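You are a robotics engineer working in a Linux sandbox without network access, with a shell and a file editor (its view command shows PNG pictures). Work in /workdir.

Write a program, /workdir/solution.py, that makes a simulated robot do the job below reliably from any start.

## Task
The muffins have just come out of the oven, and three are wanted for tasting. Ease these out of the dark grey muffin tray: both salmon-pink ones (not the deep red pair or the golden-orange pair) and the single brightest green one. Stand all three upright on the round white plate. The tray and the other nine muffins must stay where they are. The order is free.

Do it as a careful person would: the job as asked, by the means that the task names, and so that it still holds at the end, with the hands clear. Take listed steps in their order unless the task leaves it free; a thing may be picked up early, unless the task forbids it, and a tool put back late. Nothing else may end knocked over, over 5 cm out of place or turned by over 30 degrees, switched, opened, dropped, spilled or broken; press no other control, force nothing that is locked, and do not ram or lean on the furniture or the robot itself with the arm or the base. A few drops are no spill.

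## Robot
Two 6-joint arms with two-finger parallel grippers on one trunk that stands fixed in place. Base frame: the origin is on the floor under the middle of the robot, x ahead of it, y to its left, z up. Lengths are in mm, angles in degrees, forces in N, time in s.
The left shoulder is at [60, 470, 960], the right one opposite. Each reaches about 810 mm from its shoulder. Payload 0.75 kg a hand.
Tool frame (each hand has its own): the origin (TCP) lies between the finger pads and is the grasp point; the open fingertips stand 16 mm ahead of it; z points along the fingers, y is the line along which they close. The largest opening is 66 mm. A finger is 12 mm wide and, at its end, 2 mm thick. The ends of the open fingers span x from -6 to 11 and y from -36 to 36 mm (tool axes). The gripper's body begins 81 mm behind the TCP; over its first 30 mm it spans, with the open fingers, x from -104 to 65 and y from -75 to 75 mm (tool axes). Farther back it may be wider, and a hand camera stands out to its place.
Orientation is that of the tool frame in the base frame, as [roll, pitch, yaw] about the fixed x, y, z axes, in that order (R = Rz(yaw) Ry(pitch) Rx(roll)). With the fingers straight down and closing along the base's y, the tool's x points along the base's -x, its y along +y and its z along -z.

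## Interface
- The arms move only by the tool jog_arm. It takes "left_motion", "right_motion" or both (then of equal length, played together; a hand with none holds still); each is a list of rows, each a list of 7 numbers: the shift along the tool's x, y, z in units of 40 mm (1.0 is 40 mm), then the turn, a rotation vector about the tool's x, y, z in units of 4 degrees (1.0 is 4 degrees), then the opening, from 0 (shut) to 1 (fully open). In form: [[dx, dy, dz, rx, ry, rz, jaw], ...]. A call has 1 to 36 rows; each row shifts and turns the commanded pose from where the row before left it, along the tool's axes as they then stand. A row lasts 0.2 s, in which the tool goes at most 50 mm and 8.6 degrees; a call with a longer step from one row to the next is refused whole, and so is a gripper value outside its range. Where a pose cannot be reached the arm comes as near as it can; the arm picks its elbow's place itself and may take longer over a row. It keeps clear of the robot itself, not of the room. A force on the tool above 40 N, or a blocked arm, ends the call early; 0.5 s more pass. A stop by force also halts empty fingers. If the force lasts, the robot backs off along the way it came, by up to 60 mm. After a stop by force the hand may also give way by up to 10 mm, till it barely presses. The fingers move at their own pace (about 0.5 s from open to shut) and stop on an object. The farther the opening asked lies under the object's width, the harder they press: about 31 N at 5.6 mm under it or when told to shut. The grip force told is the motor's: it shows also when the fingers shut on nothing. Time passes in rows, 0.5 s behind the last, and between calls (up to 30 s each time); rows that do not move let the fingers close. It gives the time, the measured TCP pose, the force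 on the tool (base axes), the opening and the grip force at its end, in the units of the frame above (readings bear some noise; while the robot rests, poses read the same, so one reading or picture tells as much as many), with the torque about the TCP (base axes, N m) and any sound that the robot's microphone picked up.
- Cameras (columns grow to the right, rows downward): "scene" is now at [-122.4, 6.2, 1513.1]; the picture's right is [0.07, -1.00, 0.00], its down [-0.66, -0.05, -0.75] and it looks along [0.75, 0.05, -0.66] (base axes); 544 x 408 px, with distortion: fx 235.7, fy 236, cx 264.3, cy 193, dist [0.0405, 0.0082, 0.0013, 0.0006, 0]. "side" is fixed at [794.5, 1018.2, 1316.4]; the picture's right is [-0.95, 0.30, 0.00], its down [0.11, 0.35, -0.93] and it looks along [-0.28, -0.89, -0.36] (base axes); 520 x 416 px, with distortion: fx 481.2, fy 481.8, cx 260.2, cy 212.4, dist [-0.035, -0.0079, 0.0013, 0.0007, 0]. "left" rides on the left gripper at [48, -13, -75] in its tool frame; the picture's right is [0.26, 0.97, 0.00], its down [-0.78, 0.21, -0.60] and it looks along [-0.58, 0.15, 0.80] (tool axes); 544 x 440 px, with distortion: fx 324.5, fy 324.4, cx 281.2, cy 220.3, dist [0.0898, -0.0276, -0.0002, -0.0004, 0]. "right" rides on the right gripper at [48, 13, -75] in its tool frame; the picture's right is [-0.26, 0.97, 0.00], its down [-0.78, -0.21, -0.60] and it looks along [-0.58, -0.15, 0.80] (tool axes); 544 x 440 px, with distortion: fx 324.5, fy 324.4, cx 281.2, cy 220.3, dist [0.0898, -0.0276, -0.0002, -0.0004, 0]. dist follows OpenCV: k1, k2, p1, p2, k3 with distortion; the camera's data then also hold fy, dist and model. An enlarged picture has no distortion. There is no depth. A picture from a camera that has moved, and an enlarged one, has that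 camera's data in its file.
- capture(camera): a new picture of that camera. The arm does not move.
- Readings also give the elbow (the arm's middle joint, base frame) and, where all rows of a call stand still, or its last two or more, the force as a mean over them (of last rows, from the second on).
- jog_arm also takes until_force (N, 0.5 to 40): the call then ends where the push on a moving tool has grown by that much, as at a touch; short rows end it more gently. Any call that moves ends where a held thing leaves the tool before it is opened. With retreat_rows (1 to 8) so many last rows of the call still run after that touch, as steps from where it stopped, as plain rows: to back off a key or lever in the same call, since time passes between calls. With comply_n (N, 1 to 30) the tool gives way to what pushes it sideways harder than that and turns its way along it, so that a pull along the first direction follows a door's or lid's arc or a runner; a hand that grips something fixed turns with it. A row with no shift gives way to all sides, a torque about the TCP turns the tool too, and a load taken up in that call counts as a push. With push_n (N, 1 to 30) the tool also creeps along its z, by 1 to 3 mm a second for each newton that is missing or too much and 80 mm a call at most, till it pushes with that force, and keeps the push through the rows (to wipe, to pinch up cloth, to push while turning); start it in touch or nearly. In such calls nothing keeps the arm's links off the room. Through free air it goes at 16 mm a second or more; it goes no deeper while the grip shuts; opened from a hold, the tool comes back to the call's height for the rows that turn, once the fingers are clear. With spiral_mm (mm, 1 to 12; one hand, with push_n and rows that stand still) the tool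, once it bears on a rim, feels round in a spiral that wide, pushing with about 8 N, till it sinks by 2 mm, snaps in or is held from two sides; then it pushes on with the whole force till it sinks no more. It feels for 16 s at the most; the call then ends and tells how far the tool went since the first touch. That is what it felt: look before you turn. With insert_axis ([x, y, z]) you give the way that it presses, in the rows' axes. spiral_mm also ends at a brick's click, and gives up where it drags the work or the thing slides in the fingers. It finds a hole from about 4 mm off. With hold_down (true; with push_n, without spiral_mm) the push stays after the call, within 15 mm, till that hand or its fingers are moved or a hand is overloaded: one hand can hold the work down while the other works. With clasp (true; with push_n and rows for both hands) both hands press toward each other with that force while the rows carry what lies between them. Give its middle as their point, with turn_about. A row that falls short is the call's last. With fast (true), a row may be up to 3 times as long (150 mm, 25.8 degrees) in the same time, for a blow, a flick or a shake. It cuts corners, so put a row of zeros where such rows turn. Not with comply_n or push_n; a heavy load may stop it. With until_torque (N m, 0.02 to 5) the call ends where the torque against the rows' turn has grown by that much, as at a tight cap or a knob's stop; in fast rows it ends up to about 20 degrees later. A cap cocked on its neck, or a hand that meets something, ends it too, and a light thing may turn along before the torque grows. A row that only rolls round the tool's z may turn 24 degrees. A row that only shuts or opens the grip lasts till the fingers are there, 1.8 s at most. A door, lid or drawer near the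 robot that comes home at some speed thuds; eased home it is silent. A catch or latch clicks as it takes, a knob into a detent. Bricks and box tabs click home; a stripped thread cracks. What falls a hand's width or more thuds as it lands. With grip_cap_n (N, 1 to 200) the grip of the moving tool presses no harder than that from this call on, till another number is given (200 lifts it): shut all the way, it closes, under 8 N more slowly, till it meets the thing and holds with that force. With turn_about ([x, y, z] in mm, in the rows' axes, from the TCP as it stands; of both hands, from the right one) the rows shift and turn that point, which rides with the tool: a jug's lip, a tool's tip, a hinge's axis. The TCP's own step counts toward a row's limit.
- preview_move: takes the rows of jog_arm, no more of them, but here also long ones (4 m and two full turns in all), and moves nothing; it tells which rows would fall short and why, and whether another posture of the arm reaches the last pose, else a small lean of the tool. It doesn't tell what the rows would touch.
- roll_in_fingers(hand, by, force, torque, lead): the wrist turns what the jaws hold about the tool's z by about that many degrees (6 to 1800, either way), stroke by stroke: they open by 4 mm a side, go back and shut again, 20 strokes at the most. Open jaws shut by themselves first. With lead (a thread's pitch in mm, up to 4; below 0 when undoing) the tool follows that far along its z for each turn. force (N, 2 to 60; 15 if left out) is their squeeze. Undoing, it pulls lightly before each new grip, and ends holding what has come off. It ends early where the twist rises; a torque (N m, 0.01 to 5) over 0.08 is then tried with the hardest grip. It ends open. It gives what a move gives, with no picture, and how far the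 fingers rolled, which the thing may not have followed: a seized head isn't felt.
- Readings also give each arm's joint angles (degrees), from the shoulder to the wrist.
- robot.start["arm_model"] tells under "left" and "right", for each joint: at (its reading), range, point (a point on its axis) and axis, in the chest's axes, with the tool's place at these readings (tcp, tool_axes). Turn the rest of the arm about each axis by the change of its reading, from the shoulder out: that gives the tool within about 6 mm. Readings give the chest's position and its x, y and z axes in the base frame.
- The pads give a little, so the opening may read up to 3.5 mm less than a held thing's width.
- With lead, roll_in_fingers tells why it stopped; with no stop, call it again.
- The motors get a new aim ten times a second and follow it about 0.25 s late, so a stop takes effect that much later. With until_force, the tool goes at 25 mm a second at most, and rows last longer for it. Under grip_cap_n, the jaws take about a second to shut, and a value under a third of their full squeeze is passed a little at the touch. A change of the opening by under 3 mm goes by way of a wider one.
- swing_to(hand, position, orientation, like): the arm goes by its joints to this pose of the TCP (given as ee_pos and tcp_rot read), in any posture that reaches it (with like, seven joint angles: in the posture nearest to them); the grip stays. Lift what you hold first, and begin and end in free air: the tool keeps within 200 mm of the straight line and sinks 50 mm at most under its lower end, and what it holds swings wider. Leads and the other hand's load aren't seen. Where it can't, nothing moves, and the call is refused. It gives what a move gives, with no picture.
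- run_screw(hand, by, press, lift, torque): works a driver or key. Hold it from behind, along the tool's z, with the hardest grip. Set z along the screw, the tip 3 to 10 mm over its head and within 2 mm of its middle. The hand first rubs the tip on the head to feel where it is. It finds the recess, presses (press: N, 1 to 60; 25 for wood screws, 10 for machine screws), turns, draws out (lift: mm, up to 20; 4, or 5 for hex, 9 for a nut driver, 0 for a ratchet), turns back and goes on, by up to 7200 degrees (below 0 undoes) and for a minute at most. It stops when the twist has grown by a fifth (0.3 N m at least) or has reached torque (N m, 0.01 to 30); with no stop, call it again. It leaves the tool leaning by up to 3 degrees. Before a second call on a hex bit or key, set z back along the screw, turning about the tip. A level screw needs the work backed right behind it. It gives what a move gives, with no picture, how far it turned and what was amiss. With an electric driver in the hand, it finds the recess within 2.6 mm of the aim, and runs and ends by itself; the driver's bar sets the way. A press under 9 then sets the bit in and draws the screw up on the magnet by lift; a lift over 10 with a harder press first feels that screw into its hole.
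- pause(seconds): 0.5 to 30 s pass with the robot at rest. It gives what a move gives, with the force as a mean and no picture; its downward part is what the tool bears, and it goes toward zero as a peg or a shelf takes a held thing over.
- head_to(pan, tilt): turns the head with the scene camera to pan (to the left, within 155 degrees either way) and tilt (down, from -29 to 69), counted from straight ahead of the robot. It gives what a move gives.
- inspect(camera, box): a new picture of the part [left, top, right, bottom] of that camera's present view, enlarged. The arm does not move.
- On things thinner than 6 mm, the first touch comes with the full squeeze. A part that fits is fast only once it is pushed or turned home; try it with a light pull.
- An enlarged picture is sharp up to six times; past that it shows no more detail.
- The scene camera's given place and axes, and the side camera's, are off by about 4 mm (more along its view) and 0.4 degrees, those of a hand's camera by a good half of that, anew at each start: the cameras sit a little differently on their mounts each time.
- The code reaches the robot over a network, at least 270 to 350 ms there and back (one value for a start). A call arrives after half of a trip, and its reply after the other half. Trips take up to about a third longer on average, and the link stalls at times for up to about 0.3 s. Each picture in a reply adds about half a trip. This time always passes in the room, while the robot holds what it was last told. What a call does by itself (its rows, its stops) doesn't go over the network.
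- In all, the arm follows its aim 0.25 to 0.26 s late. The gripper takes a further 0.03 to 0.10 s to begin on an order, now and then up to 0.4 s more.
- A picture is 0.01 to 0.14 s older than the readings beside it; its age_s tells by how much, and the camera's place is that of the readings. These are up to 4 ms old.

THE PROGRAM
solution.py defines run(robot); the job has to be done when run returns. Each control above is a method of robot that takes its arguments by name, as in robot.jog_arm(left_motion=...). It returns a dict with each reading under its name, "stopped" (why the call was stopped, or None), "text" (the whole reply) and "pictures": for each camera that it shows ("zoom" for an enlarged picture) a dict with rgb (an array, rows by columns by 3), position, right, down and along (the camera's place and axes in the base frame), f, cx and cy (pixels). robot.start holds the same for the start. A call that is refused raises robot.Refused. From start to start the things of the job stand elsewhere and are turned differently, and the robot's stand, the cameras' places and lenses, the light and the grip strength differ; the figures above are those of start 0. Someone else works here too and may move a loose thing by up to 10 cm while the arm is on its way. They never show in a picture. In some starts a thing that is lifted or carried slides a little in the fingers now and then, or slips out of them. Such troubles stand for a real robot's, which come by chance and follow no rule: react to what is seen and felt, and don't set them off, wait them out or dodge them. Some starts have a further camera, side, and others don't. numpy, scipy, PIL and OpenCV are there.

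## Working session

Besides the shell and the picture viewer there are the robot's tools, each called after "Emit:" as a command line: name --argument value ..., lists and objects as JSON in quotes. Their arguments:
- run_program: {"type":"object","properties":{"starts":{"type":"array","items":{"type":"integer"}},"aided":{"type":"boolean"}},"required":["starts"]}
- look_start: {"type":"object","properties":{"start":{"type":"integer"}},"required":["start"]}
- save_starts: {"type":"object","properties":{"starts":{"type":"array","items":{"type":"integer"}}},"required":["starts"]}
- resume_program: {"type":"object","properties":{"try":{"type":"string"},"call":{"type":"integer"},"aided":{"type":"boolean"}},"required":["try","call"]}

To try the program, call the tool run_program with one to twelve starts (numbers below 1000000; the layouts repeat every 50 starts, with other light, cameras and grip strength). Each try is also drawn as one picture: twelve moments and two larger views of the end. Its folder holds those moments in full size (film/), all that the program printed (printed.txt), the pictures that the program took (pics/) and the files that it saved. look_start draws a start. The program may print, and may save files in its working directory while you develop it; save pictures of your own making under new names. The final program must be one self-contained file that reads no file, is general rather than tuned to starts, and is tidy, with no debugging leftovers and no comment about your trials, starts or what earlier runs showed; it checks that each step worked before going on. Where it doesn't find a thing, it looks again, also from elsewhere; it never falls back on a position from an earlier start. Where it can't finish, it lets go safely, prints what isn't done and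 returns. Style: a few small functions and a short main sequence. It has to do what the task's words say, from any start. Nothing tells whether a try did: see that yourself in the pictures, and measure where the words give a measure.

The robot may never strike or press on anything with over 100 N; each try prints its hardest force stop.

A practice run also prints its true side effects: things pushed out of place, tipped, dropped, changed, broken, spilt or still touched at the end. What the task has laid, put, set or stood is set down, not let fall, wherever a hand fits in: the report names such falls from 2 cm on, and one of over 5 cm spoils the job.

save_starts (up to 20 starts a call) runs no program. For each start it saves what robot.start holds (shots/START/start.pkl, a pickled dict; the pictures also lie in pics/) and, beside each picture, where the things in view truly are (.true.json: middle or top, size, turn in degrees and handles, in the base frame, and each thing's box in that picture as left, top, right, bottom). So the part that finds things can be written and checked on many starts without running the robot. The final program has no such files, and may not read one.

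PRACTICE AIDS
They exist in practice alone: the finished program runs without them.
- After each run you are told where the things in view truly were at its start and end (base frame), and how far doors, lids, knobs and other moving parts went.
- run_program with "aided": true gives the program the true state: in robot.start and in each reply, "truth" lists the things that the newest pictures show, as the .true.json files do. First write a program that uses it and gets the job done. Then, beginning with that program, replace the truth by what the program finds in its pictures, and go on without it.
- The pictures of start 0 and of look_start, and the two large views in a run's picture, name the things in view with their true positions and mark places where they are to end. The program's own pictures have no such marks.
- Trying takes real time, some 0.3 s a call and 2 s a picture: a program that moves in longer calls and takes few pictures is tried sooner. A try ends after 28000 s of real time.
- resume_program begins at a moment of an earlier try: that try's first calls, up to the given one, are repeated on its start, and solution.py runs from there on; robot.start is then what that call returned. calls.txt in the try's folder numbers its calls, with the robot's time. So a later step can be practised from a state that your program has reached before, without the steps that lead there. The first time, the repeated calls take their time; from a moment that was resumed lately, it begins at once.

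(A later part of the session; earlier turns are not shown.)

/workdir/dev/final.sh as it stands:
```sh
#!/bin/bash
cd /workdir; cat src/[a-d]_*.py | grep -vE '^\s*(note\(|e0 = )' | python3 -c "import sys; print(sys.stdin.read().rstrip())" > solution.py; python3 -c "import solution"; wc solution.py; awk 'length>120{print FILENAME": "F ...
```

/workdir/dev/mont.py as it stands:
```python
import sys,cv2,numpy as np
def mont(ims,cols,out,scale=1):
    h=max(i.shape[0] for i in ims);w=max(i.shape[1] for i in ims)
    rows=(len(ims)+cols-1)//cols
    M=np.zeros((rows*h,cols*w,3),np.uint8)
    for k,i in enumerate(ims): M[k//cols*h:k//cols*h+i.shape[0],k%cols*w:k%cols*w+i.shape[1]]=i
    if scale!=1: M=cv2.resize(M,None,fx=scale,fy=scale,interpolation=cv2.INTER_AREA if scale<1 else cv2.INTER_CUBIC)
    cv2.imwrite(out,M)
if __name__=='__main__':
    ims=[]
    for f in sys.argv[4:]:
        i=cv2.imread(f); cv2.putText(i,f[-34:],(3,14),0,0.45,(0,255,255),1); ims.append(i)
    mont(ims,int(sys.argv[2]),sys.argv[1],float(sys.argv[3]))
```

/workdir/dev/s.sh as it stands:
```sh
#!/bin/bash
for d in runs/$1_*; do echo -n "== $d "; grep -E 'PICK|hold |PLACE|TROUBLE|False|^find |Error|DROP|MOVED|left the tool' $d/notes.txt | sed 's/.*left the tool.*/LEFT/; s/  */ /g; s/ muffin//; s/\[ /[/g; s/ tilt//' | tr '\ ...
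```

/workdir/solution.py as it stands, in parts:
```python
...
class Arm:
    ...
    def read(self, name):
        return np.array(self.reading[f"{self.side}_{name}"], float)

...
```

View /workdir/dev/m1.png

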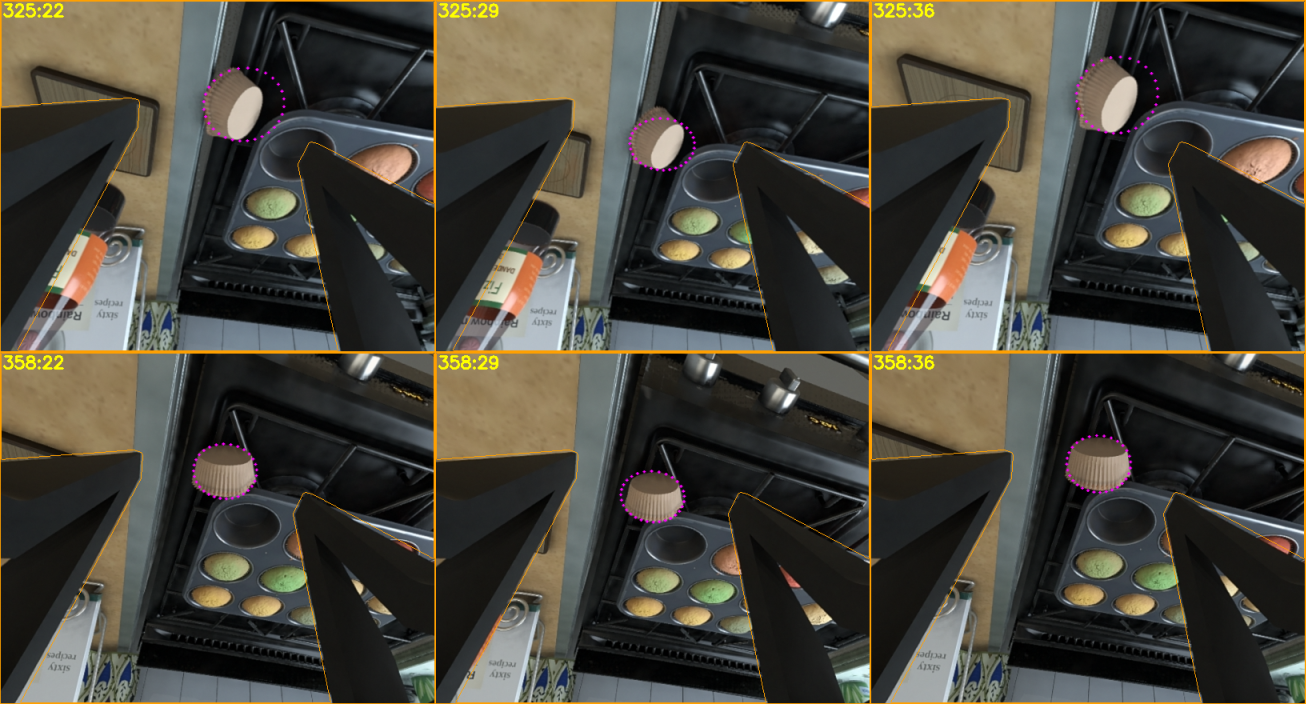

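```bash
cd /workdir && bash dev/final.sh && (python3 -m pyflakes solution.py 2>&1 | head) ; grep -nE 'note|_D|truth|pickle|open\(' solution.py; python3 - <<'EOF'
import ast,re,collections
s=open('/workdir/solution.py').read(); t=ast.parse(s)
names=collections.Counter(re.findall(r'[A-Za-z_]\w*',s))
defs=[n.name for n in ast.walk(t) if isinstance(n,(ast.FunctionDef,ast.ClassDef))]+[n.id for n in ast.walk(t) if isinstance(n,ast.Name)]
print('used once:',sorted({d for d in defs if names[d]<2}))
print('longest',sorted(((n.end_lineno-n.lineno+1,n.name) for n in ast.walk(t) if isinstance(n,ast.FunctionDef)))[-5:])
EOF
sed -n '/^class Head/,$p' solution.py
```

```text
  657  4141 32971 solution.py
python3.13: No module named pyflakes
28:PLATE, PLATE_DEPTH = (100.0, 1.0), 14
519:        view, height = self.sight(arm), (MUFFIN_FOOT - PLATE_DEPTH) * UP
used once: ['Exception', 'abs', 'enumerate', 'next', 'run', 'set']
longest [(16, 'run'), (16, 'search'), (17, 'pick'), (25, 'fit'), (25, 'move')]
class Head:
    """The head with the scene camera."""

    def __init__(self, robot):
        self.robot, self.tint = robot, WHITE

    def views(self):
        for pan, tilt in ((20, 38), (45, 38), (-10, 45), (-40, 38), (20, 55)):
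            self.robot.head_to(pan=pan, tilt=tilt)
            yield View(self.robot.capture(camera="scene")["pictures"]["scene"], self.tint)

    def close_up(self, view, centre):
        pixels = view.pixels(centre + 220 * ring(16))
        box = np.clip([pixels.min(0), pixels.max(0)], 0, view.white.shape[::-1]).ravel().astype(int)
        return View(self.robot.inspect(camera="scene", box=box.tolist())["pictures"]["zoom"], self.tint)

    def find(self, name, shade, pattern, shape, present=(0,), yaws=(0,), rise=20):
        """Look round for a pattern of domes; gives their centres and colours."""
        for view in self.views():
            score, centres = search(view, getattr(view, shade), pattern, shape[0], 1100, present, yaws)
            if score > 0.15:
                view = self.close_up(view, centres.mean(0))
                eye, axes, slack = view.eye, view.axes, [20, 20, rise, 1e-4, 1e-4, 0.1]
                _, good = fit(view, getattr(view, shade), centres[list(present)], shape, slack)
                if np.concatenate(good).mean() > 0.45:
                    return (centres - view.eye) @ view.axes @ axes.T + eye, view.colours(centres)
        raise Trouble(f"the {name} is not to be seen")


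def find_top(view, shade, place, stray, rise):
    """Move the camera so that a muffin's top shows at place; gives the share of its outline that fits."""
    align(view, 100 + shade, place[None], MUFFIN, place, stray)
    _, (good,) = fit(view, shade, place[None], MUFFIN, [10, 10, rise, 1e-4, 1e-4, 1e-4])
    pixels = view.pixels(place + 0.7 * outline(view.eye - place, *MUFFIN, 24))
    filled = (sample(shade, pixels) > 100) | (sample(view.hidden, pixels) > 0)
    return good.mean() if good.sum() > 5 and filled.mean() > 0.75 else 0


class Tray:
    """The twelve cups, and which of them are still full."""

    def __init__(self, head):
        self.head, self.full, self.cups = head, set(range(len(CUPS))), CUPS + [600, 0, WORKTOP]
        self.colours = self.find(range(-90, 90, 3))

    def find(self, yaws=range(-45, 45, 3)):
        self.cups, colours = self.head.find("tray", "cake", self.cups, MUFFIN, self.full, yaws)
        return colours

    def assign(self, muffins, plate):
        """Give the muffins their cups: the pair that follows the deep red one in hue, and the greenest."""
        pinks = sorted(np.argsort(hue(self.colours))[2:4], key=lambda cup: length(self.cups[cup] - plate.place))
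        green = np.nanargmax(self.colours[:, 1] - self.colours[:, ::2].max(1))
        for muffin, cup in zip(muffins, [*pinks, green]):
            muffin.tray, muffin.cup = self, cup

    def corner(self, plate):
        return self.cups[length(self.cups - plate.place).argmin()]

    def matches(self, view):
        """Whether the cups show the colours that the head camera saw in them, but for a common cast."""
        casts = (unit(view.colours(self.cups)) - unit(self.colours))[list(self.full)]
        casts = casts[np.isfinite(casts[:, 0])]
        return len(casts) < 2 or length(casts - np.median(casts, 0)).mean() < 0.07

    def sight(self, arm, view, cup, wide):
        """Measure the tray in a view of the hand camera; gives the place of one cup's muffin."""
        full, angles = [cup, *(self.full - {cup})], (-4, 0, 4) if wide else (0,)
        slack = [20, 20, 20, 0.1, 0.1, 0.1] if wide else [5, 5, 3, 0.02, 0.02, 0.02]
        align(view, view.cake, self.cups[full], MUFFIN, self.cups[cup], 40 if wide else 20, angles, angles)
        own, good = fit(view, view.cake, self.cups[full], MUFFIN, slack)
        if np.concatenate(good).mean() < (0.5 if wide else 0.3) or good[0].sum() < 10 or not self.matches(view):
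            raise Trouble("the hand camera does not find it in its cup")
        self.cups = self.cups + arm.adopt(view)
        return self.cups[cup] + own[0] * LEVEL


class Muffin:
    """A wanted muffin: in its cup at first, later wherever it was put or fell."""

    def __init__(self, name, hues):
        self.name, self.hues, self.tries, self.served = name, hues, 0, False
        self.tray = self.cup = self.place = None
        self.spot = None  # where on the plate it was last put or seen, from the plate's middle

    def in_cup(self):
        return self.cup in self.tray.full

    def sight(self, arm, wide=False):
        """Measure its place with the hand camera, unless that sees it too nearly edge-on."""
        view = arm.look()
        if view.eye[2] < self.place[2] + 34:
            return
        if self.in_cup():
            self.place = self.tray.sight(arm, view, self.cup, wide)
        elif find_top(view, view.likeness(self.hues), self.place, *((48, 30) if wide else (20, 3))):
            self.place = self.place + arm.adopt(view)
        else:
            raise Trouble("the hand camera does not find its top")

    def visit(self, arm, tilt=0):
        """Bring the hand camera over it, from elsewhere at each try, and measure its place."""
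        if self.in_cup():
            self.place = self.tray.cups[self.cup]
        back = 60 + 0.8 * arm.tilt_for(self.place) + (0, -15, 15, -30)[self.tries]
        arm.go(self.place - back * arm.outward(self.place) + 100 * UP, tilt)
        self.sight(arm, wide=True)

    def find(self, plate):
        """Look for it by its colour along the way from its cup to the plate."""
        tray, home = self.tray, self.tray.cups[self.cup]
        others = [*tray.cups[list(tray.full - {self.cup})], *(plate.seen + offset for offset in plate.taken)]
        way = np.vstack([point + 130 * ring(12) for point in (home, tray.corner(plate), plate.seen)])
        middle = plate.seen + (home - plate.seen) / 2 * LEVEL
        for view in tray.head.views():
            shade = view.likeness(self.hues, others) * paint(np.zeros_like(view.hidden), view.pixels(way), 1)
            score, (self.place,) = search(view, 100 + shade, middle[None], MUFFIN[0], 600)
            if score > 0.25:
                at_home = length(unit(self.place - view.eye) - unit(home - view.eye)) < 0.012
                tray.full = tray.full | {self.cup} if at_home and self.tries % 2 else tray.full - {self.cup}
                return
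        raise Trouble("its top is not to be seen")


class Plate:
    """The plate, as the head camera sees it and as the hand finds it, and the spots taken on it."""

    def __init__(self, head):
        (self.seen,), (head.tint,) = head.find("plate", "white", np.array([[600, 0, WORKTOP + 20.0]]), PLATE)
        self.head, self.place, self.taken, self.measured = head, self.seen, [], False

    def hover(self, arm, offset, tilt=0):
        """Take the hand to an offset from the plate, following it if it has been moved."""
        for _ in range(TRIES):
            arm.go(self.place + offset, tilt)
            shift = self.head.find("plate", "white", self.seen[None], PLATE, rise=0.01)[0][0] - self.seen
            self.seen, self.place = self.seen + shift, self.place + shift
            if length(shift) < 4:
                return
        raise Trouble("the plate does not stay put")

    def sight(self, arm):
        """A view of the hand camera, fitted to the plate's rim."""
        view = arm.look()
        eye, axes = view.eye, view.axes
        for rise in (0, 20, -20):
            view.eye, view.axes = eye + rise * UP, axes
            align(view, view.white, self.place[None], PLATE, self.place, 60)
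            _, (good,) = fit(view, view.white, self.place[None], PLATE, [20, 20, 20, 0.02, 0.02, 0.001])
            if good.sum() > 35 and good.mean() > 0.8:
                return view
        raise Trouble("the hand camera does not find the plate")

    def measure(self, arm):
        """Calibrate the hand camera against the white plate, and measure the plate with it."""
        self.hover(arm, 65 * UP - 80 * arm.outward(self.place), arm.tilt_for(self.place))
        arm.calibrate()
        view = self.sight(arm)
        arm.tint = np.nan_to_num(view.colours(self.place[None])[0], nan=1)
        self.place, self.measured = self.place + arm.adopt(view), True

    def check(self, arm, muffins):
        """Look which muffins stand upright on the plate, in spots that leave room for the rest."""
        self.hover(arm, 140 * (UP - arm.outward(self.place)))
        view, height = self.sight(arm), (MUFFIN_FOOT - PLATE_DEPTH) * UP
        eye, self.taken = view.eye, []
        for muffin in (muffin for muffin in muffins if not muffin.in_cup()):
            shade = view.likeness(muffin.hues, [self.place + offset for offset in self.taken])
            upright = find_top(view, shade, self.place + height, 64, 0.01) > 0.25
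            offset, view.eye = eye - view.eye, eye
            muffin.served = upright and (18 if len(self.taken) < 2 else 0) < length(offset) < 60
            if muffin.served:
                muffin.spot = offset + height
                self.taken.append(muffin.spot)

    def free_spot(self, arm, others):
        """Of the spots that leave the most room between three muffins, the one farthest from the arm."""
        used = [other.spot for other in others if other.spot is not None]
        choices = itertools.combinations(42 * ring(18) @ arm.facing(self.place, 0).T, len(WANTED) - len(used))
        spots = max(choices, key=lambda new: sorted(pdist([*used, *new]).round()))
        return max(spots, key=lambda spot: spot @ (arm.outward(self.place) - 0.3 * unit(arm.shoulder * LEVEL)))


def grasp_axes(arm, muffin, tilt):
    """Tool axes for a grasp. At a great lean the hand's camera hangs low, so it is swung toward the nearest cup."""
    axes = arm.facing(muffin.place, tilt)
    camera = axes @ (arm.camera - TIP)
    cup = min(muffin.tray.cups - muffin.place, key=lambda cup: length(cup - camera))
    return turn(0.55 * np.cross(unit(camera), unit(cup)) * UP) @ axes if tilt > 50 else axes


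def straddle(arm, muffin, axes, lean):
    """Slip the fingertips in on both sides of a muffin, looking again at each step; gives their opening."""
    out, sunk = arm.outward(muffin.place), muffin.place[2] < muffin.tray.cups[0, 2] + 12
    widths = (60, 56.5, 53) if sunk else (OPEN, 60, 55)
    for height in (55, 28, 16):
        arm.move(muffin.place + height * UP - 0.6 * (height - 5) * out, axes, widths[0], step=10)
        muffin.sight(arm)
    for width in widths:  # narrower each time that a fingertip lands on the cup's rim
        arm.move(muffin.place + 10 * UP - 3 * out, axes, width, step=5)
        muffin.sight(arm)
        arm.move(muffin.place - 3 * UP + (6 * lean - 1) * out, axes, step=3)
        if arm.pose()[0][2] < muffin.place[2] + 3.5 + 2.5 * lean:
            break
    return width


def pick(arm, muffin, tilt):
    """Slide the fingertips down between the muffin and its cup, squeeze gently and lift; gives the tilt used."""
    muffin.visit(arm, tilt)
    out = arm.outward(muffin.place)
    tilt = max(tilt, arm.tilt_for(muffin.place + 5 * out))
    axes = grasp_axes(arm, muffin, tilt)
    lean, depth = np.interp(tilt, (15, 40), (0, 1)), np.interp(tilt, (30, 55), (11, 16))
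    width = straddle(arm, muffin, axes, lean)
    arm.move(muffin.place - depth * UP + 8 * lean * out, axes, width - 5, step=3)
    arm.grip(35, force=3)
    tip, axes = arm.pose()
    arm.move(tip + (25 + 1.5 * depth) * UP, turn(0.07 * lean * np.cross(out, UP)) @ axes, step=6)
    arm.go(muffin.place + 48 * UP - 10 * out, tilt, step=10)
    if not arm.holds():
        raise Trouble("it did not come up with the fingers")
    muffin.tray.full.discard(muffin.cup)
    return tilt


def set_down(arm, tip, tilt, width=OPEN):
    """Lower the fingertips to a point, open them and draw them away."""
    away, tilt = UP - arm.outward(tip) / 3, max(tilt, arm.tilt_for(tip))
    if not arm.holds():
        raise Trouble("it slipped out of the fingers")
    arm.go(tip + 15 * away, tilt, step=10)
    arm.move(tip, arm.facing(tip, tilt), step=4)
    arm.grip(width)
    arm.go(tip + 45 * away, tilt, step=8)


def serve(arm, muffin, plate, others):
    """Take one muffin to the plate, by way of the tray's nearest corner if it sits in its cup."""
    if not plate.measured:
        muffin.visit(arm)  # the cups show how the hand is truly turned
        plate.measure(arm)
    spot, corners = plate.free_spot(arm, others), [muffin.tray.corner(plate)] if muffin.in_cup() else []
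    for corner in corners:
        arm.go(corner - 70 * arm.outward(corner) + 110 * UP)
    tilt = pick(arm, muffin, min(arm.tilt_for(plate.place + spot) - 20, 27))
    for corner in corners:
        arm.go(corner - 10 * arm.outward(corner) + 52 * UP, tilt)
    plate.hover(arm, spot + 45 * UP - 20 * arm.outward(plate.place), tilt)
    set_down(arm, plate.place + spot + 3 * UP, tilt)
    muffin.spot = spot


def let_go(arm, muffin):
    """Put a muffin that is still held back where it came from, and take the hand away."""
    tip = arm.pose()[0]
    arm.move(tip + 30 * UP - 20 * arm.outward(tip), step=10)
    if arm.holds():
        arm.go(muffin.place + 55 * UP)
        set_down(arm, muffin.place, 0, 58)
    arm.grip(OPEN)
    arm.park()


def attempt(arm, muffin, plate, muffins):
    """One try at serving a muffin. After a failed one, everything is looked for anew."""
    if muffin.tries:
        plate.check(arm, muffins)
        if muffin.served:
            return
        arm.park()
        muffin.tray.find()
        muffin.find(plate)
    serve(arm, muffin, plate, [other for other in muffins if other is not muffin])
    plate.check(arm, muffins)


def serve_all(arm, plate, muffins):
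    while muffin := next((muffin for muffin in muffins if not muffin.served and muffin.tries < TRIES), None):
        try:
            attempt(arm, muffin, plate, muffins)
        except (Trouble, arm.robot.Refused) as trouble:
            print(f"Trouble with {muffin.name}: {trouble}.")
            let_go(arm, muffin)
        muffin.tries += 1


def run(robot):
    arms, muffins = [Arm(robot, side) for side in ("right", "left")], [Muffin(*kind) for kind in WANTED]
    try:
        for arm in arms:
            arm.park()
        plate = Plate(Head(robot))
        tray = Tray(plate.head)
        tray.assign(muffins, plate)
        arm = min(arms, key=lambda arm: length(arm.shoulder - tray.cups.mean(0)))
        serve_all(arm, plate, muffins)
        arm.park()
    except (Trouble, robot.Refused) as trouble:
        print(f"Stopped: {trouble}.")
    for muffin in muffins:
        if not muffin.served:
            print(f"Not done: {muffin.name} does not stand upright on the plate.")
```

```bash
cd /workdir && wc solution.py && md5sum solution.py && cp solution.py dev/solution_final1.py && grep -cE 'note\(|NDROP|truth|pickle' solution.py; python3 -c "import solution; print('ok')"
```

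```text
  657  4141 32971 solution.py
88c854e8f6fae581508e94356883cc81  solution.py
0
ok
```

Emit:
run_program --starts '[40,41,42,43,44,45,46,47,48,49]'

```text
start 40: the program ran to its end; ended at 226 s after 121 calls; force stops 0; side effects: none; picture: runs/033_start40/film.png
truly, at the start (base frame, mm): pink muffin middle [630.0, 555.0, 930.0]; plate top [470.0, 115.0, 946.0], turned -144.0 degrees; pink muffin middle [628.0, 637.0, 932.0]; bright green muffin middle [711.0, 640.0, 932.0]; side plate middle [470.0, 115.0, 950.0], turned -144.0 degrees
truly, at the end (base frame, mm): pink muffin middle [463.0, 72.0, 963.0]; plate top [470.0, 115.0, 946.0], turned -144.0 degrees; pink muffin middle [511.0, 128.0, 964.0]; bright green muffin middle [439.0, 146.0, 965.0]; cooker oven dial middle [477.0, 750.0, 825.0], turned to 0.0 degrees (shut 0.0, open 260.0); cooker back right knob middle [477.0, 615.0, 825.0], turned to 0.0 degrees (shut 0.0, open 160.0)
truly, parts that move: cooker front right knob turns from 0 (shut) to 160 (open) degrees: 0 at the start, 0 to 0 on the way, 0 at the end; cooker back right knob turns from 0 (shut) to 160 (open) degrees: 0 at the start, 0 to 0 on the way, 0 at the end; cooker oven dial turns from 0 (shut) to 260 (open) degrees: 0 at the start, 0 to 0 on the way, 0 at the end; top drawer slides from 0 (shut) to 615 (open) mm: 0 at the start, 0 to 0 on the way, 0 at the end; second drawer slides from 0 (shut) to 615 (open) mm: 0 at the start, 0 to 0 on the way, 0 at the end

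start 41: the program ran to its end; ended at 209 s after 113 calls; force stops 0; side effects: none; picture: runs/033_start41/film.png
truly, at the start (base frame, mm): pink muffin middle [580.0, 555.0, 930.0]; plate top [418.0, 160.0, 946.0], turned 0.0 degrees; pink muffin middle [578.0, 637.0, 932.0]; bright green muffin middle [661.0, 640.0, 932.0]; side plate middle [418.0, 160.0, 950.0], turned 0.0 degrees; wooden coaster middle [594.0, 366.0, 944.0], turned -94.0 degrees; lid middle [698.0, 351.0, 1118.0], turned -70.0 degrees; cooker front right knob middle [427.0, 525.0, 825.0], turned to 0.0 degrees (shut 0.0, open 160.0); soda bottle middle [698.0, 351.0, 1031.0], turned -70.0 degrees
truly, at the end (base frame, mm): pink muffin middle [411.0, 121.0, 963.0]; plate top [418.0, 160.0, 946.0], turned 0.0 degrees; pink muffin middle [458.0, 175.0, 965.0]; bright green muffin middle [385.0, 190.0, 965.0]; cooker oven dial middle [427.0, 750.0, 825.0], turned to 0.0 degrees (shut 0.0, open 260.0); cooker back right knob middle [427.0, 615.0, 825.0], turned to 0.0 degrees (shut 0.0, open 160.0)
truly, parts that move: cooker front right knob turns from 0 (shut) to 160 (open) degrees: 0 at the start, 0 to 0 on the way, 0 at the end; cooker back right knob turns from 0 (shut) to 160 (open) degrees: 0 at the start, 0 to 0 on the way, 0 at the end; cooker oven dial turns from 0 (shut) to 260 (open) degrees: 0 at the start, 0 to 0 on the way, 0 at the end; top drawer slides from 0 (shut) to 615 (open) mm: 0 at the start, 0 to 0 on the way, 0 at the end; second drawer slides from 0 (shut) to 615 (open) mm: 0 at the start, 0 to 0 on the way, 0 at the end

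start 42: the program ran to its end; ended at 218 s after 115 calls; force stops 0; side effects: none; picture: runs/033_start42/film.png
truly, at the start (base frame, mm): pink muffin middle [580.0, 555.0, 930.0]; plate top [433.0, 18.0, 946.0], turned 165.0 degrees; pink muffin middle [578.0, 637.0, 932.0]; bright green muffin middle [661.0, 640.0, 932.0]; side plate middle [433.0, 18.0, 950.0], turned 165.0 degrees; wooden coaster middle [594.0, 366.0, 944.0], turned -94.0 degrees
truly, at the end (base frame, mm): pink muffin middle [421.0, -21.0, 963.0]; plate top [433.0, 18.0, 946.0], turned 165.0 degrees; pink muffin middle [477.0, 25.0, 964.0]; bright green muffin middle [405.0, 55.0, 964.0]; cooker oven dial middle [428.0, 750.0, 825.0], turned to 0.0 degrees (shut 0.0, open 260.0); cooker back right knob middle [427.0, 615.0, 825.0], turned to 0.0 degrees (shut 0.0, open 160.0); red muffin middle [575.0, 720.0, 932.0]
truly, parts that move: cooker back right knob turns from 0 (shut) to 160 (open) degrees: 0 at the start, 0 to 0 on the way, 0 at the end; cooker oven dial turns from 0 (shut) to 260 (open) degrees: 0 at the start, 0 to 0 on the way, 0 at the end; top drawer slides from 0 (shut) to 615 (open) mm: 0 at the start, 0 to 0 on the way, 0 at the end; second drawer slides from 0 (shut) to 615 (open) mm: 0 at the start, 0 to 0 on the way, 0 at the end

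start 43: the program ran to its end; ended at 205 s after 114 calls; force stops 0; side effects: none; picture: runs/033_start43/film.png
truly, at the start (base frame, mm): pink muffin middle [580.0, 555.0, 930.0]; plate top [402.0, 135.0, 946.0], turned -170.0 degrees; pink muffin middle [578.0, 637.0, 932.0]; bright green muffin middle [661.0, 640.0, 932.0]; side plate middle [402.0, 135.0, 950.0], turned -170.0 degrees; wooden coaster middle [594.0, 366.0, 944.0], turned -94.0 degrees; lid middle [698.0, 351.0, 1118.0], turned -70.0 degrees
truly, at the end (base frame, mm): pink muffin middle [392.0, 96.0, 963.0]; plate top [402.0, 135.0, 946.0], turned -170.0 degrees; pink muffin middle [443.0, 147.0, 964.0]; bright green muffin middle [371.0, 168.0, 964.0]; cooker oven dial middle [427.0, 750.0, 825.0], turned to 0.0 degrees (shut 0.0, open 260.0); cooker back right knob middle [427.0, 615.0, 825.0], turned to 0.0 degrees (shut 0.0, open 160.0); cooker front right knob middle [427.0, 525.0, 825.0], turned to 0.0 degrees (shut 0.0, open 160.0); red muffin middle [575.0, 722.0, 932.0]
truly, parts that move: cooker back right knob turns from 0 (shut) to 160 (open) degrees: 0 at the start, 0 to 0 on the way, 0 at the end; cooker oven dial turns from 0 (shut) to 260 (open) degrees: 0 at the start, 0 to 0 on the way, 0 at the end; cooker front right knob turns from 0 (shut) to 160 (open) degrees: 0 at the start, 0 to 0 on the way, 0 at the end; top drawer slides from 0 (shut) to 615 (open) mm: 0 at the start, 0 to 0 on the way, 0 at the end; second drawer slides from 0 (shut) to 615 (open) mm: 0 at the start, 0 to 0 on the way, 0 at the end

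start 44: the program ran to its end; ended at 209 s after 114 calls; force stops 0; side effects: none; picture: runs/033_start44/film.png
truly, at the start (base frame, mm): pink muffin middle [580.0, 605.0, 930.0]; plate top [448.0, 146.0, 946.0], turned 177.0 degrees; pink muffin middle [578.0, 687.0, 932.0]; bright green muffin middle [661.0, 690.0, 932.0]; side plate middle [448.0, 146.0, 950.0], turned 177.0 degrees; wooden coaster middle [594.0, 416.0, 944.0], turned -94.0 degrees
truly, at the end (base frame, mm): pink muffin middle [440.0, 105.0, 963.0]; plate top [448.0, 146.0, 946.0], turned 177.0 degrees; pink muffin middle [486.0, 160.0, 964.0]; bright green muffin middle [410.0, 174.0, 965.0]; cooker back right knob middle [427.0, 665.0, 825.0], turned to 0.0 degrees (shut 0.0, open 160.0); cooker oven dial middle [427.0, 800.0, 825.0], turned to 0.0 degrees (shut 0.0, open 260.0); cooker front right knob middle [427.0, 575.0, 825.0], turned to 0.0 degrees (shut 0.0, open 160.0)
truly, parts that move: cooker front right knob turns from 0 (shut) to 160 (open) degrees: 0 at the start, 0 to 0 on the way, 0 at the end; cooker back right knob turns from 0 (shut) to 160 (open) degrees: 0 at the start, 0 to 0 on the way, 0 at the end; cooker oven dial turns from 0 (shut) to 260 (open) degrees: 0 at the start, 0 to 0 on the way, 0 at the end; top drawer slides from 0 (shut) to 615 (open) mm: 0 at the start, 0 to 0 on the way, 0 at the end; second drawer slides from 0 (shut) to 615 (open) mm: 0 at the start, 0 to 0 on the way, 0 at the end

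start 45: the program ran to its end; ended at 223 s after 116 calls; force stops 0; side effects: none; picture: runs/033_start45/film.png
truly, at the start (base frame, mm): pink muffin middle [580.0, 555.0, 930.0]; plate top [449.0, 85.0, 946.0], turned -173.0 degrees; pink muffin middle [578.0, 637.0, 932.0]; bright green muffin middle [661.0, 640.0, 932.0]; side plate middle [449.0, 85.0, 950.0], turned -173.0 degrees; wooden coaster middle [594.0, 366.0, 944.0], turned -94.0 degrees; lid middle [698.0, 351.0, 1118.0], turned -70.0 degrees; soda bottle middle [698.0, 351.0, 1031.0], turned -70.0 degrees
truly, at the end (base frame, mm): pink muffin middle [438.0, 40.0, 963.0]; plate top [449.0, 85.0, 946.0], turned -173.0 degrees; pink muffin middle [491.0, 97.0, 964.0]; bright green muffin middle [418.0, 117.0, 965.0]; cooker oven dial middle [427.0, 750.0, 825.0], turned to 0.0 degrees (shut 0.0, open 260.0); cooker back right knob middle [427.0, 615.0, 825.0], turned to 0.0 degrees (shut 0.0, open 160.0); cooker front right knob middle [427.0, 525.0, 825.0], turned to 0.0 degrees (shut 0.0, open 160.0); red muffin middle [576.0, 721.0, 932.0]
truly, parts that move: cooker front right knob turns from 0 (shut) to 160 (open) degrees: 0 at the start, 0 to 0 on the way, 0 at the end; cooker back right knob turns from 0 (shut) to 160 (open) degrees: 0 at the start, 0 to 0 on the way, 0 at the end; cooker oven dial turns from 0 (shut) to 260 (open) degrees: 0 at the start, 0 to 0 on the way, 0 at the end; top drawer slides from 0 (shut) to 615 (open) mm: 0 at the start, 0 to 0 on the way, 0 at the end; second drawer slides from 0 (shut) to 615 (open) mm: 0 at the start, 0 to 0 on the way, 0 at the end

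start 46: the program ran to its end; ended at 282 s after 154 calls; force stops 1, the hardest at 40 N; side effects: none; picture: runs/033_start46/film.png
truly, at the start (base frame, mm): pink muffin middle [580.0, 555.0, 930.0]; plate top [419.0, 95.0, 946.0], turned -116.0 degrees; pink muffin middle [578.0, 637.0, 932.0]; bright green muffin middle [661.0, 640.0, 932.0]; side plate middle [419.0, 95.0, 950.0], turned -116.0 degrees; wooden coaster middle [594.0, 366.0, 944.0], turned -94.0 degrees; lid middle [698.0, 351.0, 1118.0], turned -70.0 degrees
truly, at the end (base frame, mm): pink muffin middle [407.0, 52.0, 963.0]; plate top [419.0, 95.0, 946.0], turned -116.0 degrees; pink muffin middle [460.0, 101.0, 964.0]; bright green muffin middle [388.0, 125.0, 964.0]; cooker oven dial middle [428.0, 750.0, 825.0], turned to 0.0 degrees (shut 0.0, open 260.0); cooker back right knob middle [427.0, 615.0, 825.0], turned to 0.0 degrees (shut 0.0, open 160.0); red muffin middle [572.0, 719.0, 932.0]
truly, parts that move: cooker back right knob turns from 0 (shut) to 160 (open) degrees: 0 at the start, 0 to 0 on the way, 0 at the end; cooker oven dial turns from 0 (shut) to 260 (open) degrees: 0 at the start, 0 to 0 on the way, 0 at the end; top drawer slides from 0 (shut) to 615 (open) mm: 0 at the start, 0 to 0 on the way, 0 at the end; second drawer slides from 0 (shut) to 615 (open) mm: 0 at the start, 0 to 0 on the way, 0 at the end
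Trouble with a pink muffin: the arm stopped in row 8 (left hand): the force on the tool passed its limit at 40 N (the readings are from after the stop); the commanded pose is now the measured one.

start 47: the program ran to its end; ended at 214 s after 115 calls; force stops 0; side effects: none; picture: runs/033_start47/film.png
truly, at the start (base frame, mm): pink muffin middle [580.0, 605.0, 930.0]; plate top [444.0, 212.0, 946.0], turned -71.0 degrees; pink muffin middle [578.0, 687.0, 932.0]; bright green muffin middle [661.0, 690.0, 932.0]; side plate middle [444.0, 212.0, 950.0], turned -71.0 degrees; wooden coaster middle [594.0, 416.0, 944.0], turned -94.0 degrees; lid middle [698.0, 401.0, 1118.0], turned -70.0 degrees; soda bottle middle [698.0, 401.0, 1031.0], turned -70.0 degrees; cooker front right knob middle [427.0, 575.0, 825.0], turned to 0.0 degrees (shut 0.0, open 160.0); cooker back right knob middle [427.0, 665.0, 825.0], turned to 0.0 degrees (shut 0.0, open 160.0); large burner cap middle [590.0, 657.0, 901.0], turned -90.0 degrees; pale green muffin middle [664.0, 607.0, 932.0]; top drawer middle [630.0, 198.0, 803.0], slid to 0.0 (shut 0.0, open 615.0); large burner crown middle [590.0, 657.0, 892.0], turned -90.0 degrees
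truly, at the end (base frame, mm): pink muffin middle [442.0, 169.0, 963.0]; plate top [444.0, 212.0, 946.0], turned -71.0 degrees; pink muffin middle [482.0, 230.0, 964.0]; bright green muffin middle [401.0, 234.0, 965.0]; cooker back right knob middle [427.0, 665.0, 825.0], turned to 0.0 degrees (shut 0.0, open 160.0); cooker oven dial middle [427.0, 800.0, 825.0], turned to 0.0 degrees (shut 0.0, open 260.0)
truly, parts that move: cooker front right knob turns from 0 (shut) to 160 (open) degrees: 0 at the start, 0 to 0 on the way, 0 at the end; cooker back right knob turns from 0 (shut) to 160 (open) degrees: 0 at the start, 0 to 0 on the way, 0 at the end; top drawer slides from 0 (shut) to 615 (open) mm: 0 at the start, 0 to 0 on the way, 0 at the end; cooker oven dial turns from 0 (shut) to 260 (open) degrees: 0 at the start, 0 to 0 on the way, 0 at the end; second drawer slides from 0 (shut) to 615 (open) mm: 0 at the start, 0 to 0 on the way, 0 at the end

start 48: the program ran to its end; ended at 213 s after 114 calls; force stops 0; side effects: none; picture: runs/033_start48/film.png
truly, at the start (base frame, mm): pink muffin middle [580.0, 605.0, 930.0]; plate top [419.0, 185.0, 946.0], turned 145.0 degrees; pink muffin middle [578.0, 687.0, 932.0]; bright green muffin middle [661.0, 690.0, 932.0]; side plate middle [419.0, 185.0, 950.0], turned 145.0 degrees; wooden coaster middle [594.0, 416.0, 944.0], turned -94.0 degrees; lid middle [698.0, 401.0, 1118.0], turned -70.0 degrees; soda bottle middle [698.0, 401.0, 1031.0], turned -70.0 degrees; cooker front right knob middle [427.0, 575.0, 825.0], turned to 0.0 degrees (shut 0.0, open 160.0)
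truly, at the end (base frame, mm): pink muffin middle [413.0, 146.0, 963.0]; plate top [419.0, 185.0, 946.0], turned 145.0 degrees; pink muffin middle [460.0, 203.0, 964.0]; bright green muffin middle [382.0, 215.0, 965.0]; cooker back right knob middle [427.0, 665.0, 825.0], turned to 0.0 degrees (shut 0.0, open 160.0); cooker oven dial middle [427.0, 800.0, 825.0], turned to 0.0 degrees (shut 0.0, open 260.0); cooker front right knob middle [427.0, 575.0, 825.0], turned to 0.0 degrees (shut 0.0, open 160.0)
truly, parts that move: cooker front right knob turns from 0 (shut) to 160 (open) degrees: 0 at the start, 0 to 0 on the way, 0 at the end; cooker back right knob turns from 0 (shut) to 160 (open) degrees: 0 at the start, 0 to 0 on the way, 0 at the end; cooker oven dial turns from 0 (shut) to 260 (open) degrees: 0 at the start, 0 to 0 on the way, 0 at the end; top drawer slides from 0 (shut) to 615 (open) mm: 0 at the start, 0 to 0 on the way, 0 at the end; second drawer slides from 0 (shut) to 615 (open) mm: 0 at the start, 0 to 0 on the way, 0 at the end

start 49: the program ran to its end; ended at 221 s after 120 calls; force stops 0; side effects: none; picture: runs/033_start49/film.png
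truly, at the start (base frame, mm): pink muffin middle [580.0, 555.0, 930.0]; plate top [419.0, 89.0, 946.0], turned 155.0 degrees; pink muffin middle [578.0, 637.0, 932.0]; bright green muffin middle [661.0, 640.0, 932.0]; side plate middle [419.0, 89.0, 950.0], turned 155.0 degrees; wooden coaster middle [594.0, 366.0, 944.0], turned -94.0 degrees; lid middle [698.0, 351.0, 1118.0], turned -70.0 degrees; soda bottle middle [698.0, 351.0, 1031.0], turned -70.0 degrees
truly, at the end (base frame, mm): pink muffin middle [406.0, 48.0, 963.0]; plate top [419.0, 89.0, 946.0], turned 155.0 degrees; pink muffin middle [460.0, 99.0, 964.0]; bright green muffin middle [388.0, 121.0, 964.0]; cooker oven dial middle [428.0, 750.0, 825.0], turned to 0.0 degrees (shut 0.0, open 260.0); cooker back right knob middle [427.0, 615.0, 825.0], turned to 0.0 degrees (shut 0.0, open 160.0)
truly, parts that move: cooker back right knob turns from 0 (shut) to 160 (open) degrees: 0 at the start, 0 to 0 on the way, 0 at the end; cooker oven dial turns from 0 (shut) to 260 (open) degrees: 0 at the start, 0 to 0 on the way, 0 at the end; top drawer slides from 0 (shut) to 615 (open) mm: 0 at the start, 0 to 0 on the way, 0 at the end; second drawer slides from 0 (shut) to 615 (open) mm: 0 at the start, 0 to 0 on the way, 0 at the end
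```

```bash
cd /workdir && python3 - <<'EOF'
import glob,cv2,sys
sys.path.insert(0,'dev')
from mont import mont
ims=[]
for s in range(40,50):
    f=sorted(glob.glob(f'runs/033_start{s}/pics/*_left.png'))[-1]
    im=cv2.imread(f)[:300,60:480].copy(); cv2.putText(im,str(s),(3,25),0,0.9,(0,255,255),2); ims.append(cv2.resize(im,(544,389)))
mont(ims,4,'dev/m1.png',0.62)
EOF
ls runs/033_start46 runs/033_start46/pics | grep -v json | tr '\n' ' '; echo; grep -n -i -B7 -A4 'stop\|limit' runs/033_start46/calls.txt | cut -c1-220 | head -40; head -5 runs/033_start46/calls.txt | cut -c1-200
```

```text
runs/033_start46: calls.txt film film.png pics printed.txt solution.py  runs/033_start46/pics: 000_left.png 000_right.png 000_scene.png 000_side.png 012_scene.png 013_zoom.png 015_scene.png 016_zoom.png 019_left.png 023_scene.png 024_zoom.png 025_left.png 026_left.png 030_left.png 032_left.png 035_left.png 037_left.png 040_left.png 043_left.png 047_left.png 061_scene.png 062_zoom.png 063_left.png 069_scene.png 070_zoom.png 072_scene.png 076_left.png 078_left.png 081_left.png 083_left.png 085_left.png 089_left.png 100_scene.png 101_zoom.png 109_scene.png 110_zoom.png 111_left.png 114_left.png 117_left.png 119_left.png 121_left.png 123_left.png 134_scene.png 135_zoom.png 143_scene.png 144_zoom.png 145_left.png 148_left.png 151_left.png 153_left.png 155_left.png 157_left.png 168_scene.png 169_zoom.png 177_scene.png 178_zoom.png 179_left.png 
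1 3.4 s jog_arm
2 6.8 s jog_arm
3 8.3 s jog_arm
4 11.7 s jog_arm
5 14.8 s jog_arm
```

View /workdir/dev/m1.png

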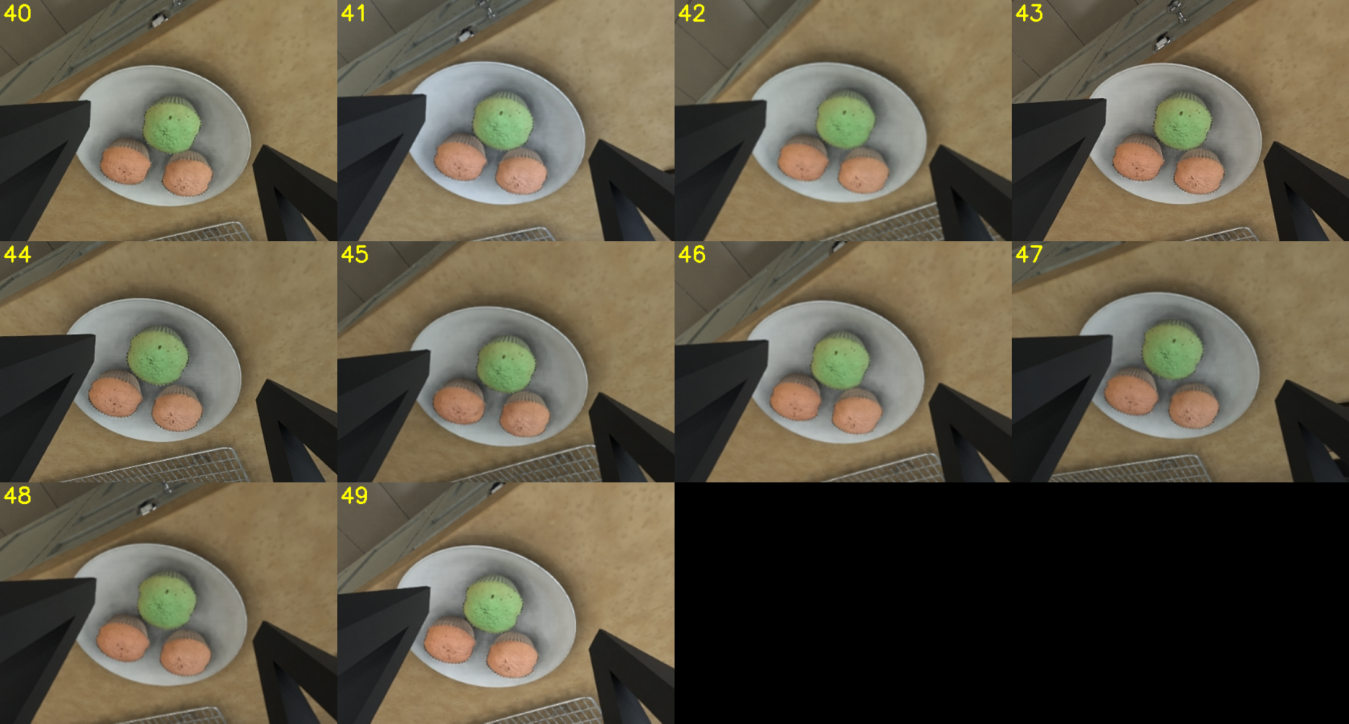

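View /workdir/runs/033_start46/film.png

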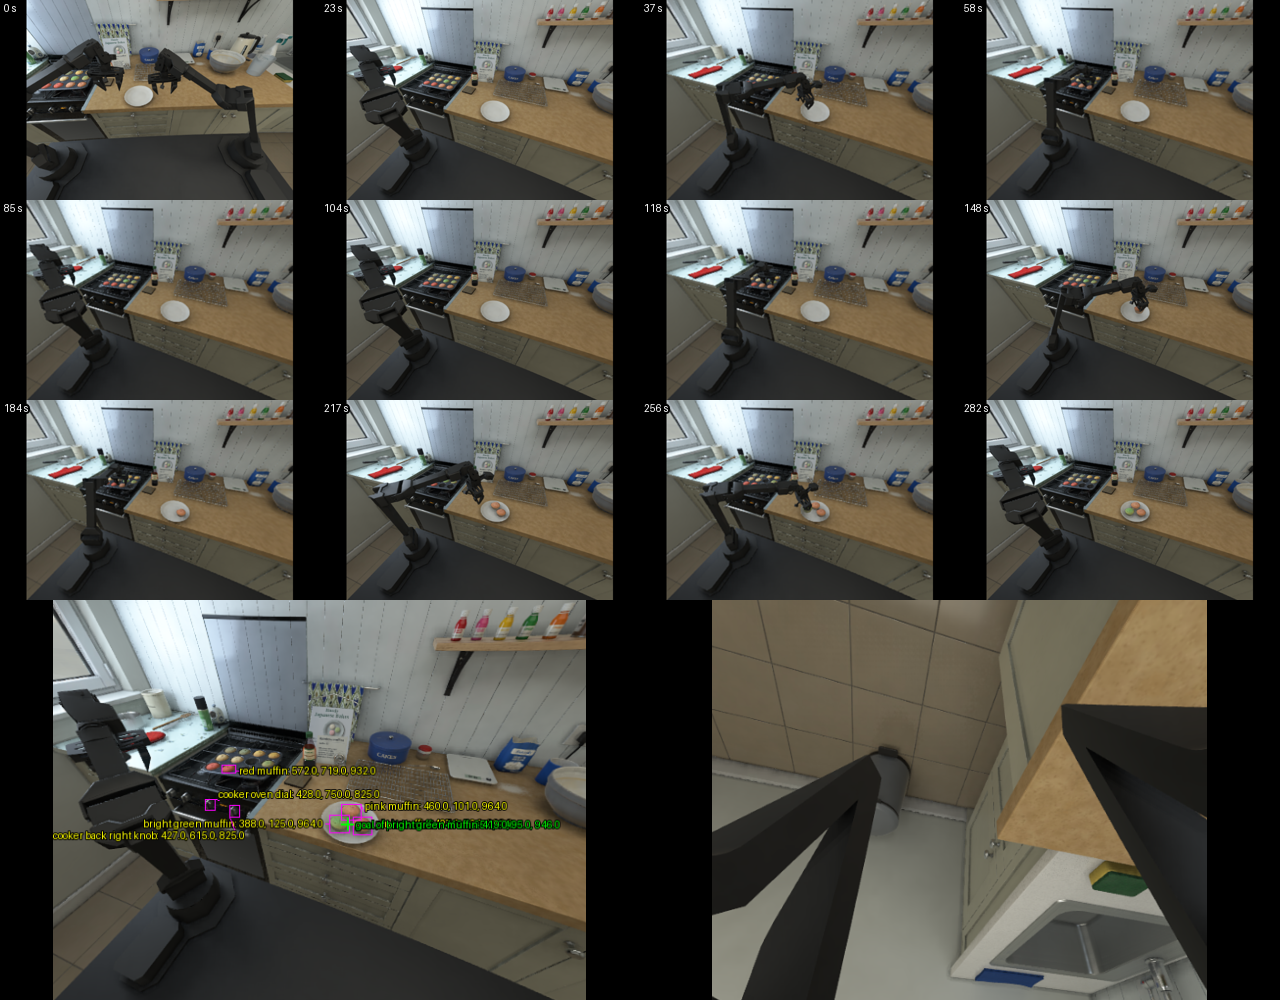

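```bash
cd /workdir && python3 - <<'EOF'
import glob,cv2,sys
sys.path.insert(0,'dev')
from mont import mont
ims=[]
for n in (25,40,43,47,85,89):
    im=cv2.imread(f'runs/033_start46/pics/{n:03d}_left.png'); cv2.putText(im,str(n),(3,25),0,0.9,(0,255,255),2); ims.append(im)
mont(ims,3,'dev/m1.png',0.85)
EOF
sed -n 28,48p runs/033_start46/calls.txt | tr '\n' ';'; md5sum solution.py runs/033_start46/solution.py; cat runs/033_*/printed.txt
```

```text
28 53.7 s capture;29 55.5 s jog_arm;30 55.9 s capture;31 57.8 s jog_arm;32 58.1 s capture;33 60.2 s jog_arm;34 61.8 s jog_arm;35 62.1 s capture;36 64.4 s jog_arm;37 66.0 s jog_arm;38 66.3 s capture;39 68.4 s jog_arm;40 70.7 s jog_arm;41 72.8 s jog_arm;42 75.6 s jog_arm;43 79.5 s jog_arm;44 81.2 s jog_arm;45 84.6 s jog_arm;46 90.0 s jog_arm;47 91.4 s head_to;48 91.7 s capture;88c854e8f6fae581508e94356883cc81  solution.py
88c854e8f6fae581508e94356883cc81  runs/033_start46/solution.py
Trouble with a pink muffin: the arm stopped in row 8 (left hand): the force on the tool passed its limit at 40 N (the readings are from after the stop); the commanded pose is now the measured one.
```

View /workdir/dev/m1.png

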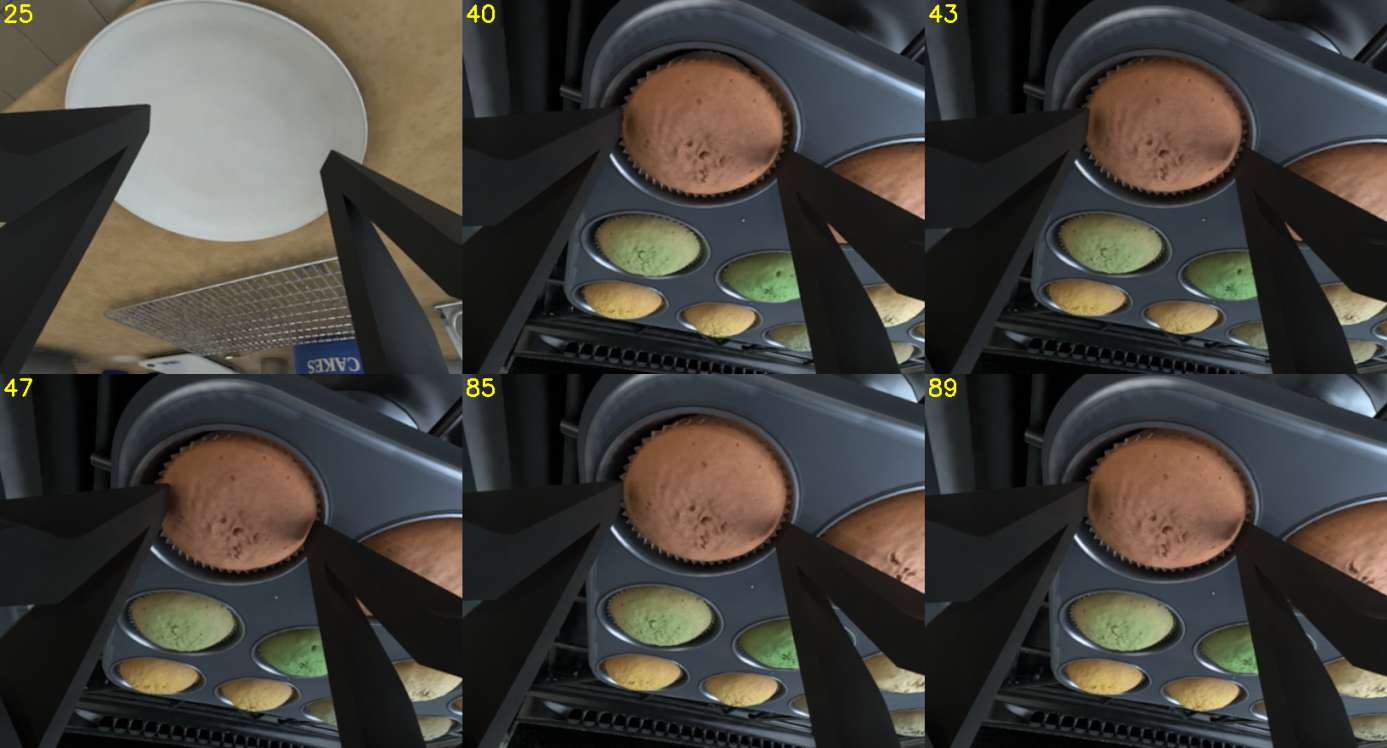

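```bash
cd /workdir && cat runs/022_start123/printed.txt | cut -c1-200; bash dev/s.sh 022 | grep 123 | cut -c1-700; grep -c 'passed its limit' runs/022_*/notes.txt runs/026_*/notes.txt runs/031_*/notes.txt | grep -v ':0'; cmp solution.py dev/solution_final1.py && echo final-unchanged
```

```text
Trouble with the green muffin: it did not come up with the fingers.
Trouble with the green muffin: the hand camera does not find it in its cup.
Trouble with the green muffin: the hand camera does not find its top.
Trouble with the green muffin: the hand camera does not find it in its cup.
Not done: the green muffin does not stand upright on the plate.
== runs/022_start123 PICK 0 37; hold [12.7 -1.3 -6.8];PLACE 45;PICK 1 39; hold [10.7 0.2 -5.6];PLACE 45;PICK 5 56; hold [4.6 -3.3 3.0];TROUBLE it did not come up with the fingers;find 0.59 [787.1 566.6 973.1] 0.004;TROUBLE the hand camera does not find it in its cup;find 0.59 [787.0 566.5 973.1] 0.004;TROUBLE the hand camera does not find its top;on plate the green False [-33.2 4.2 0.0];find 0.59 [790.4 570.1 973.1] 0.005;TROUBLE the hand camera does not find it in its cup;35 1.0;22 1.0;7 0.0;
final-unchanged
```

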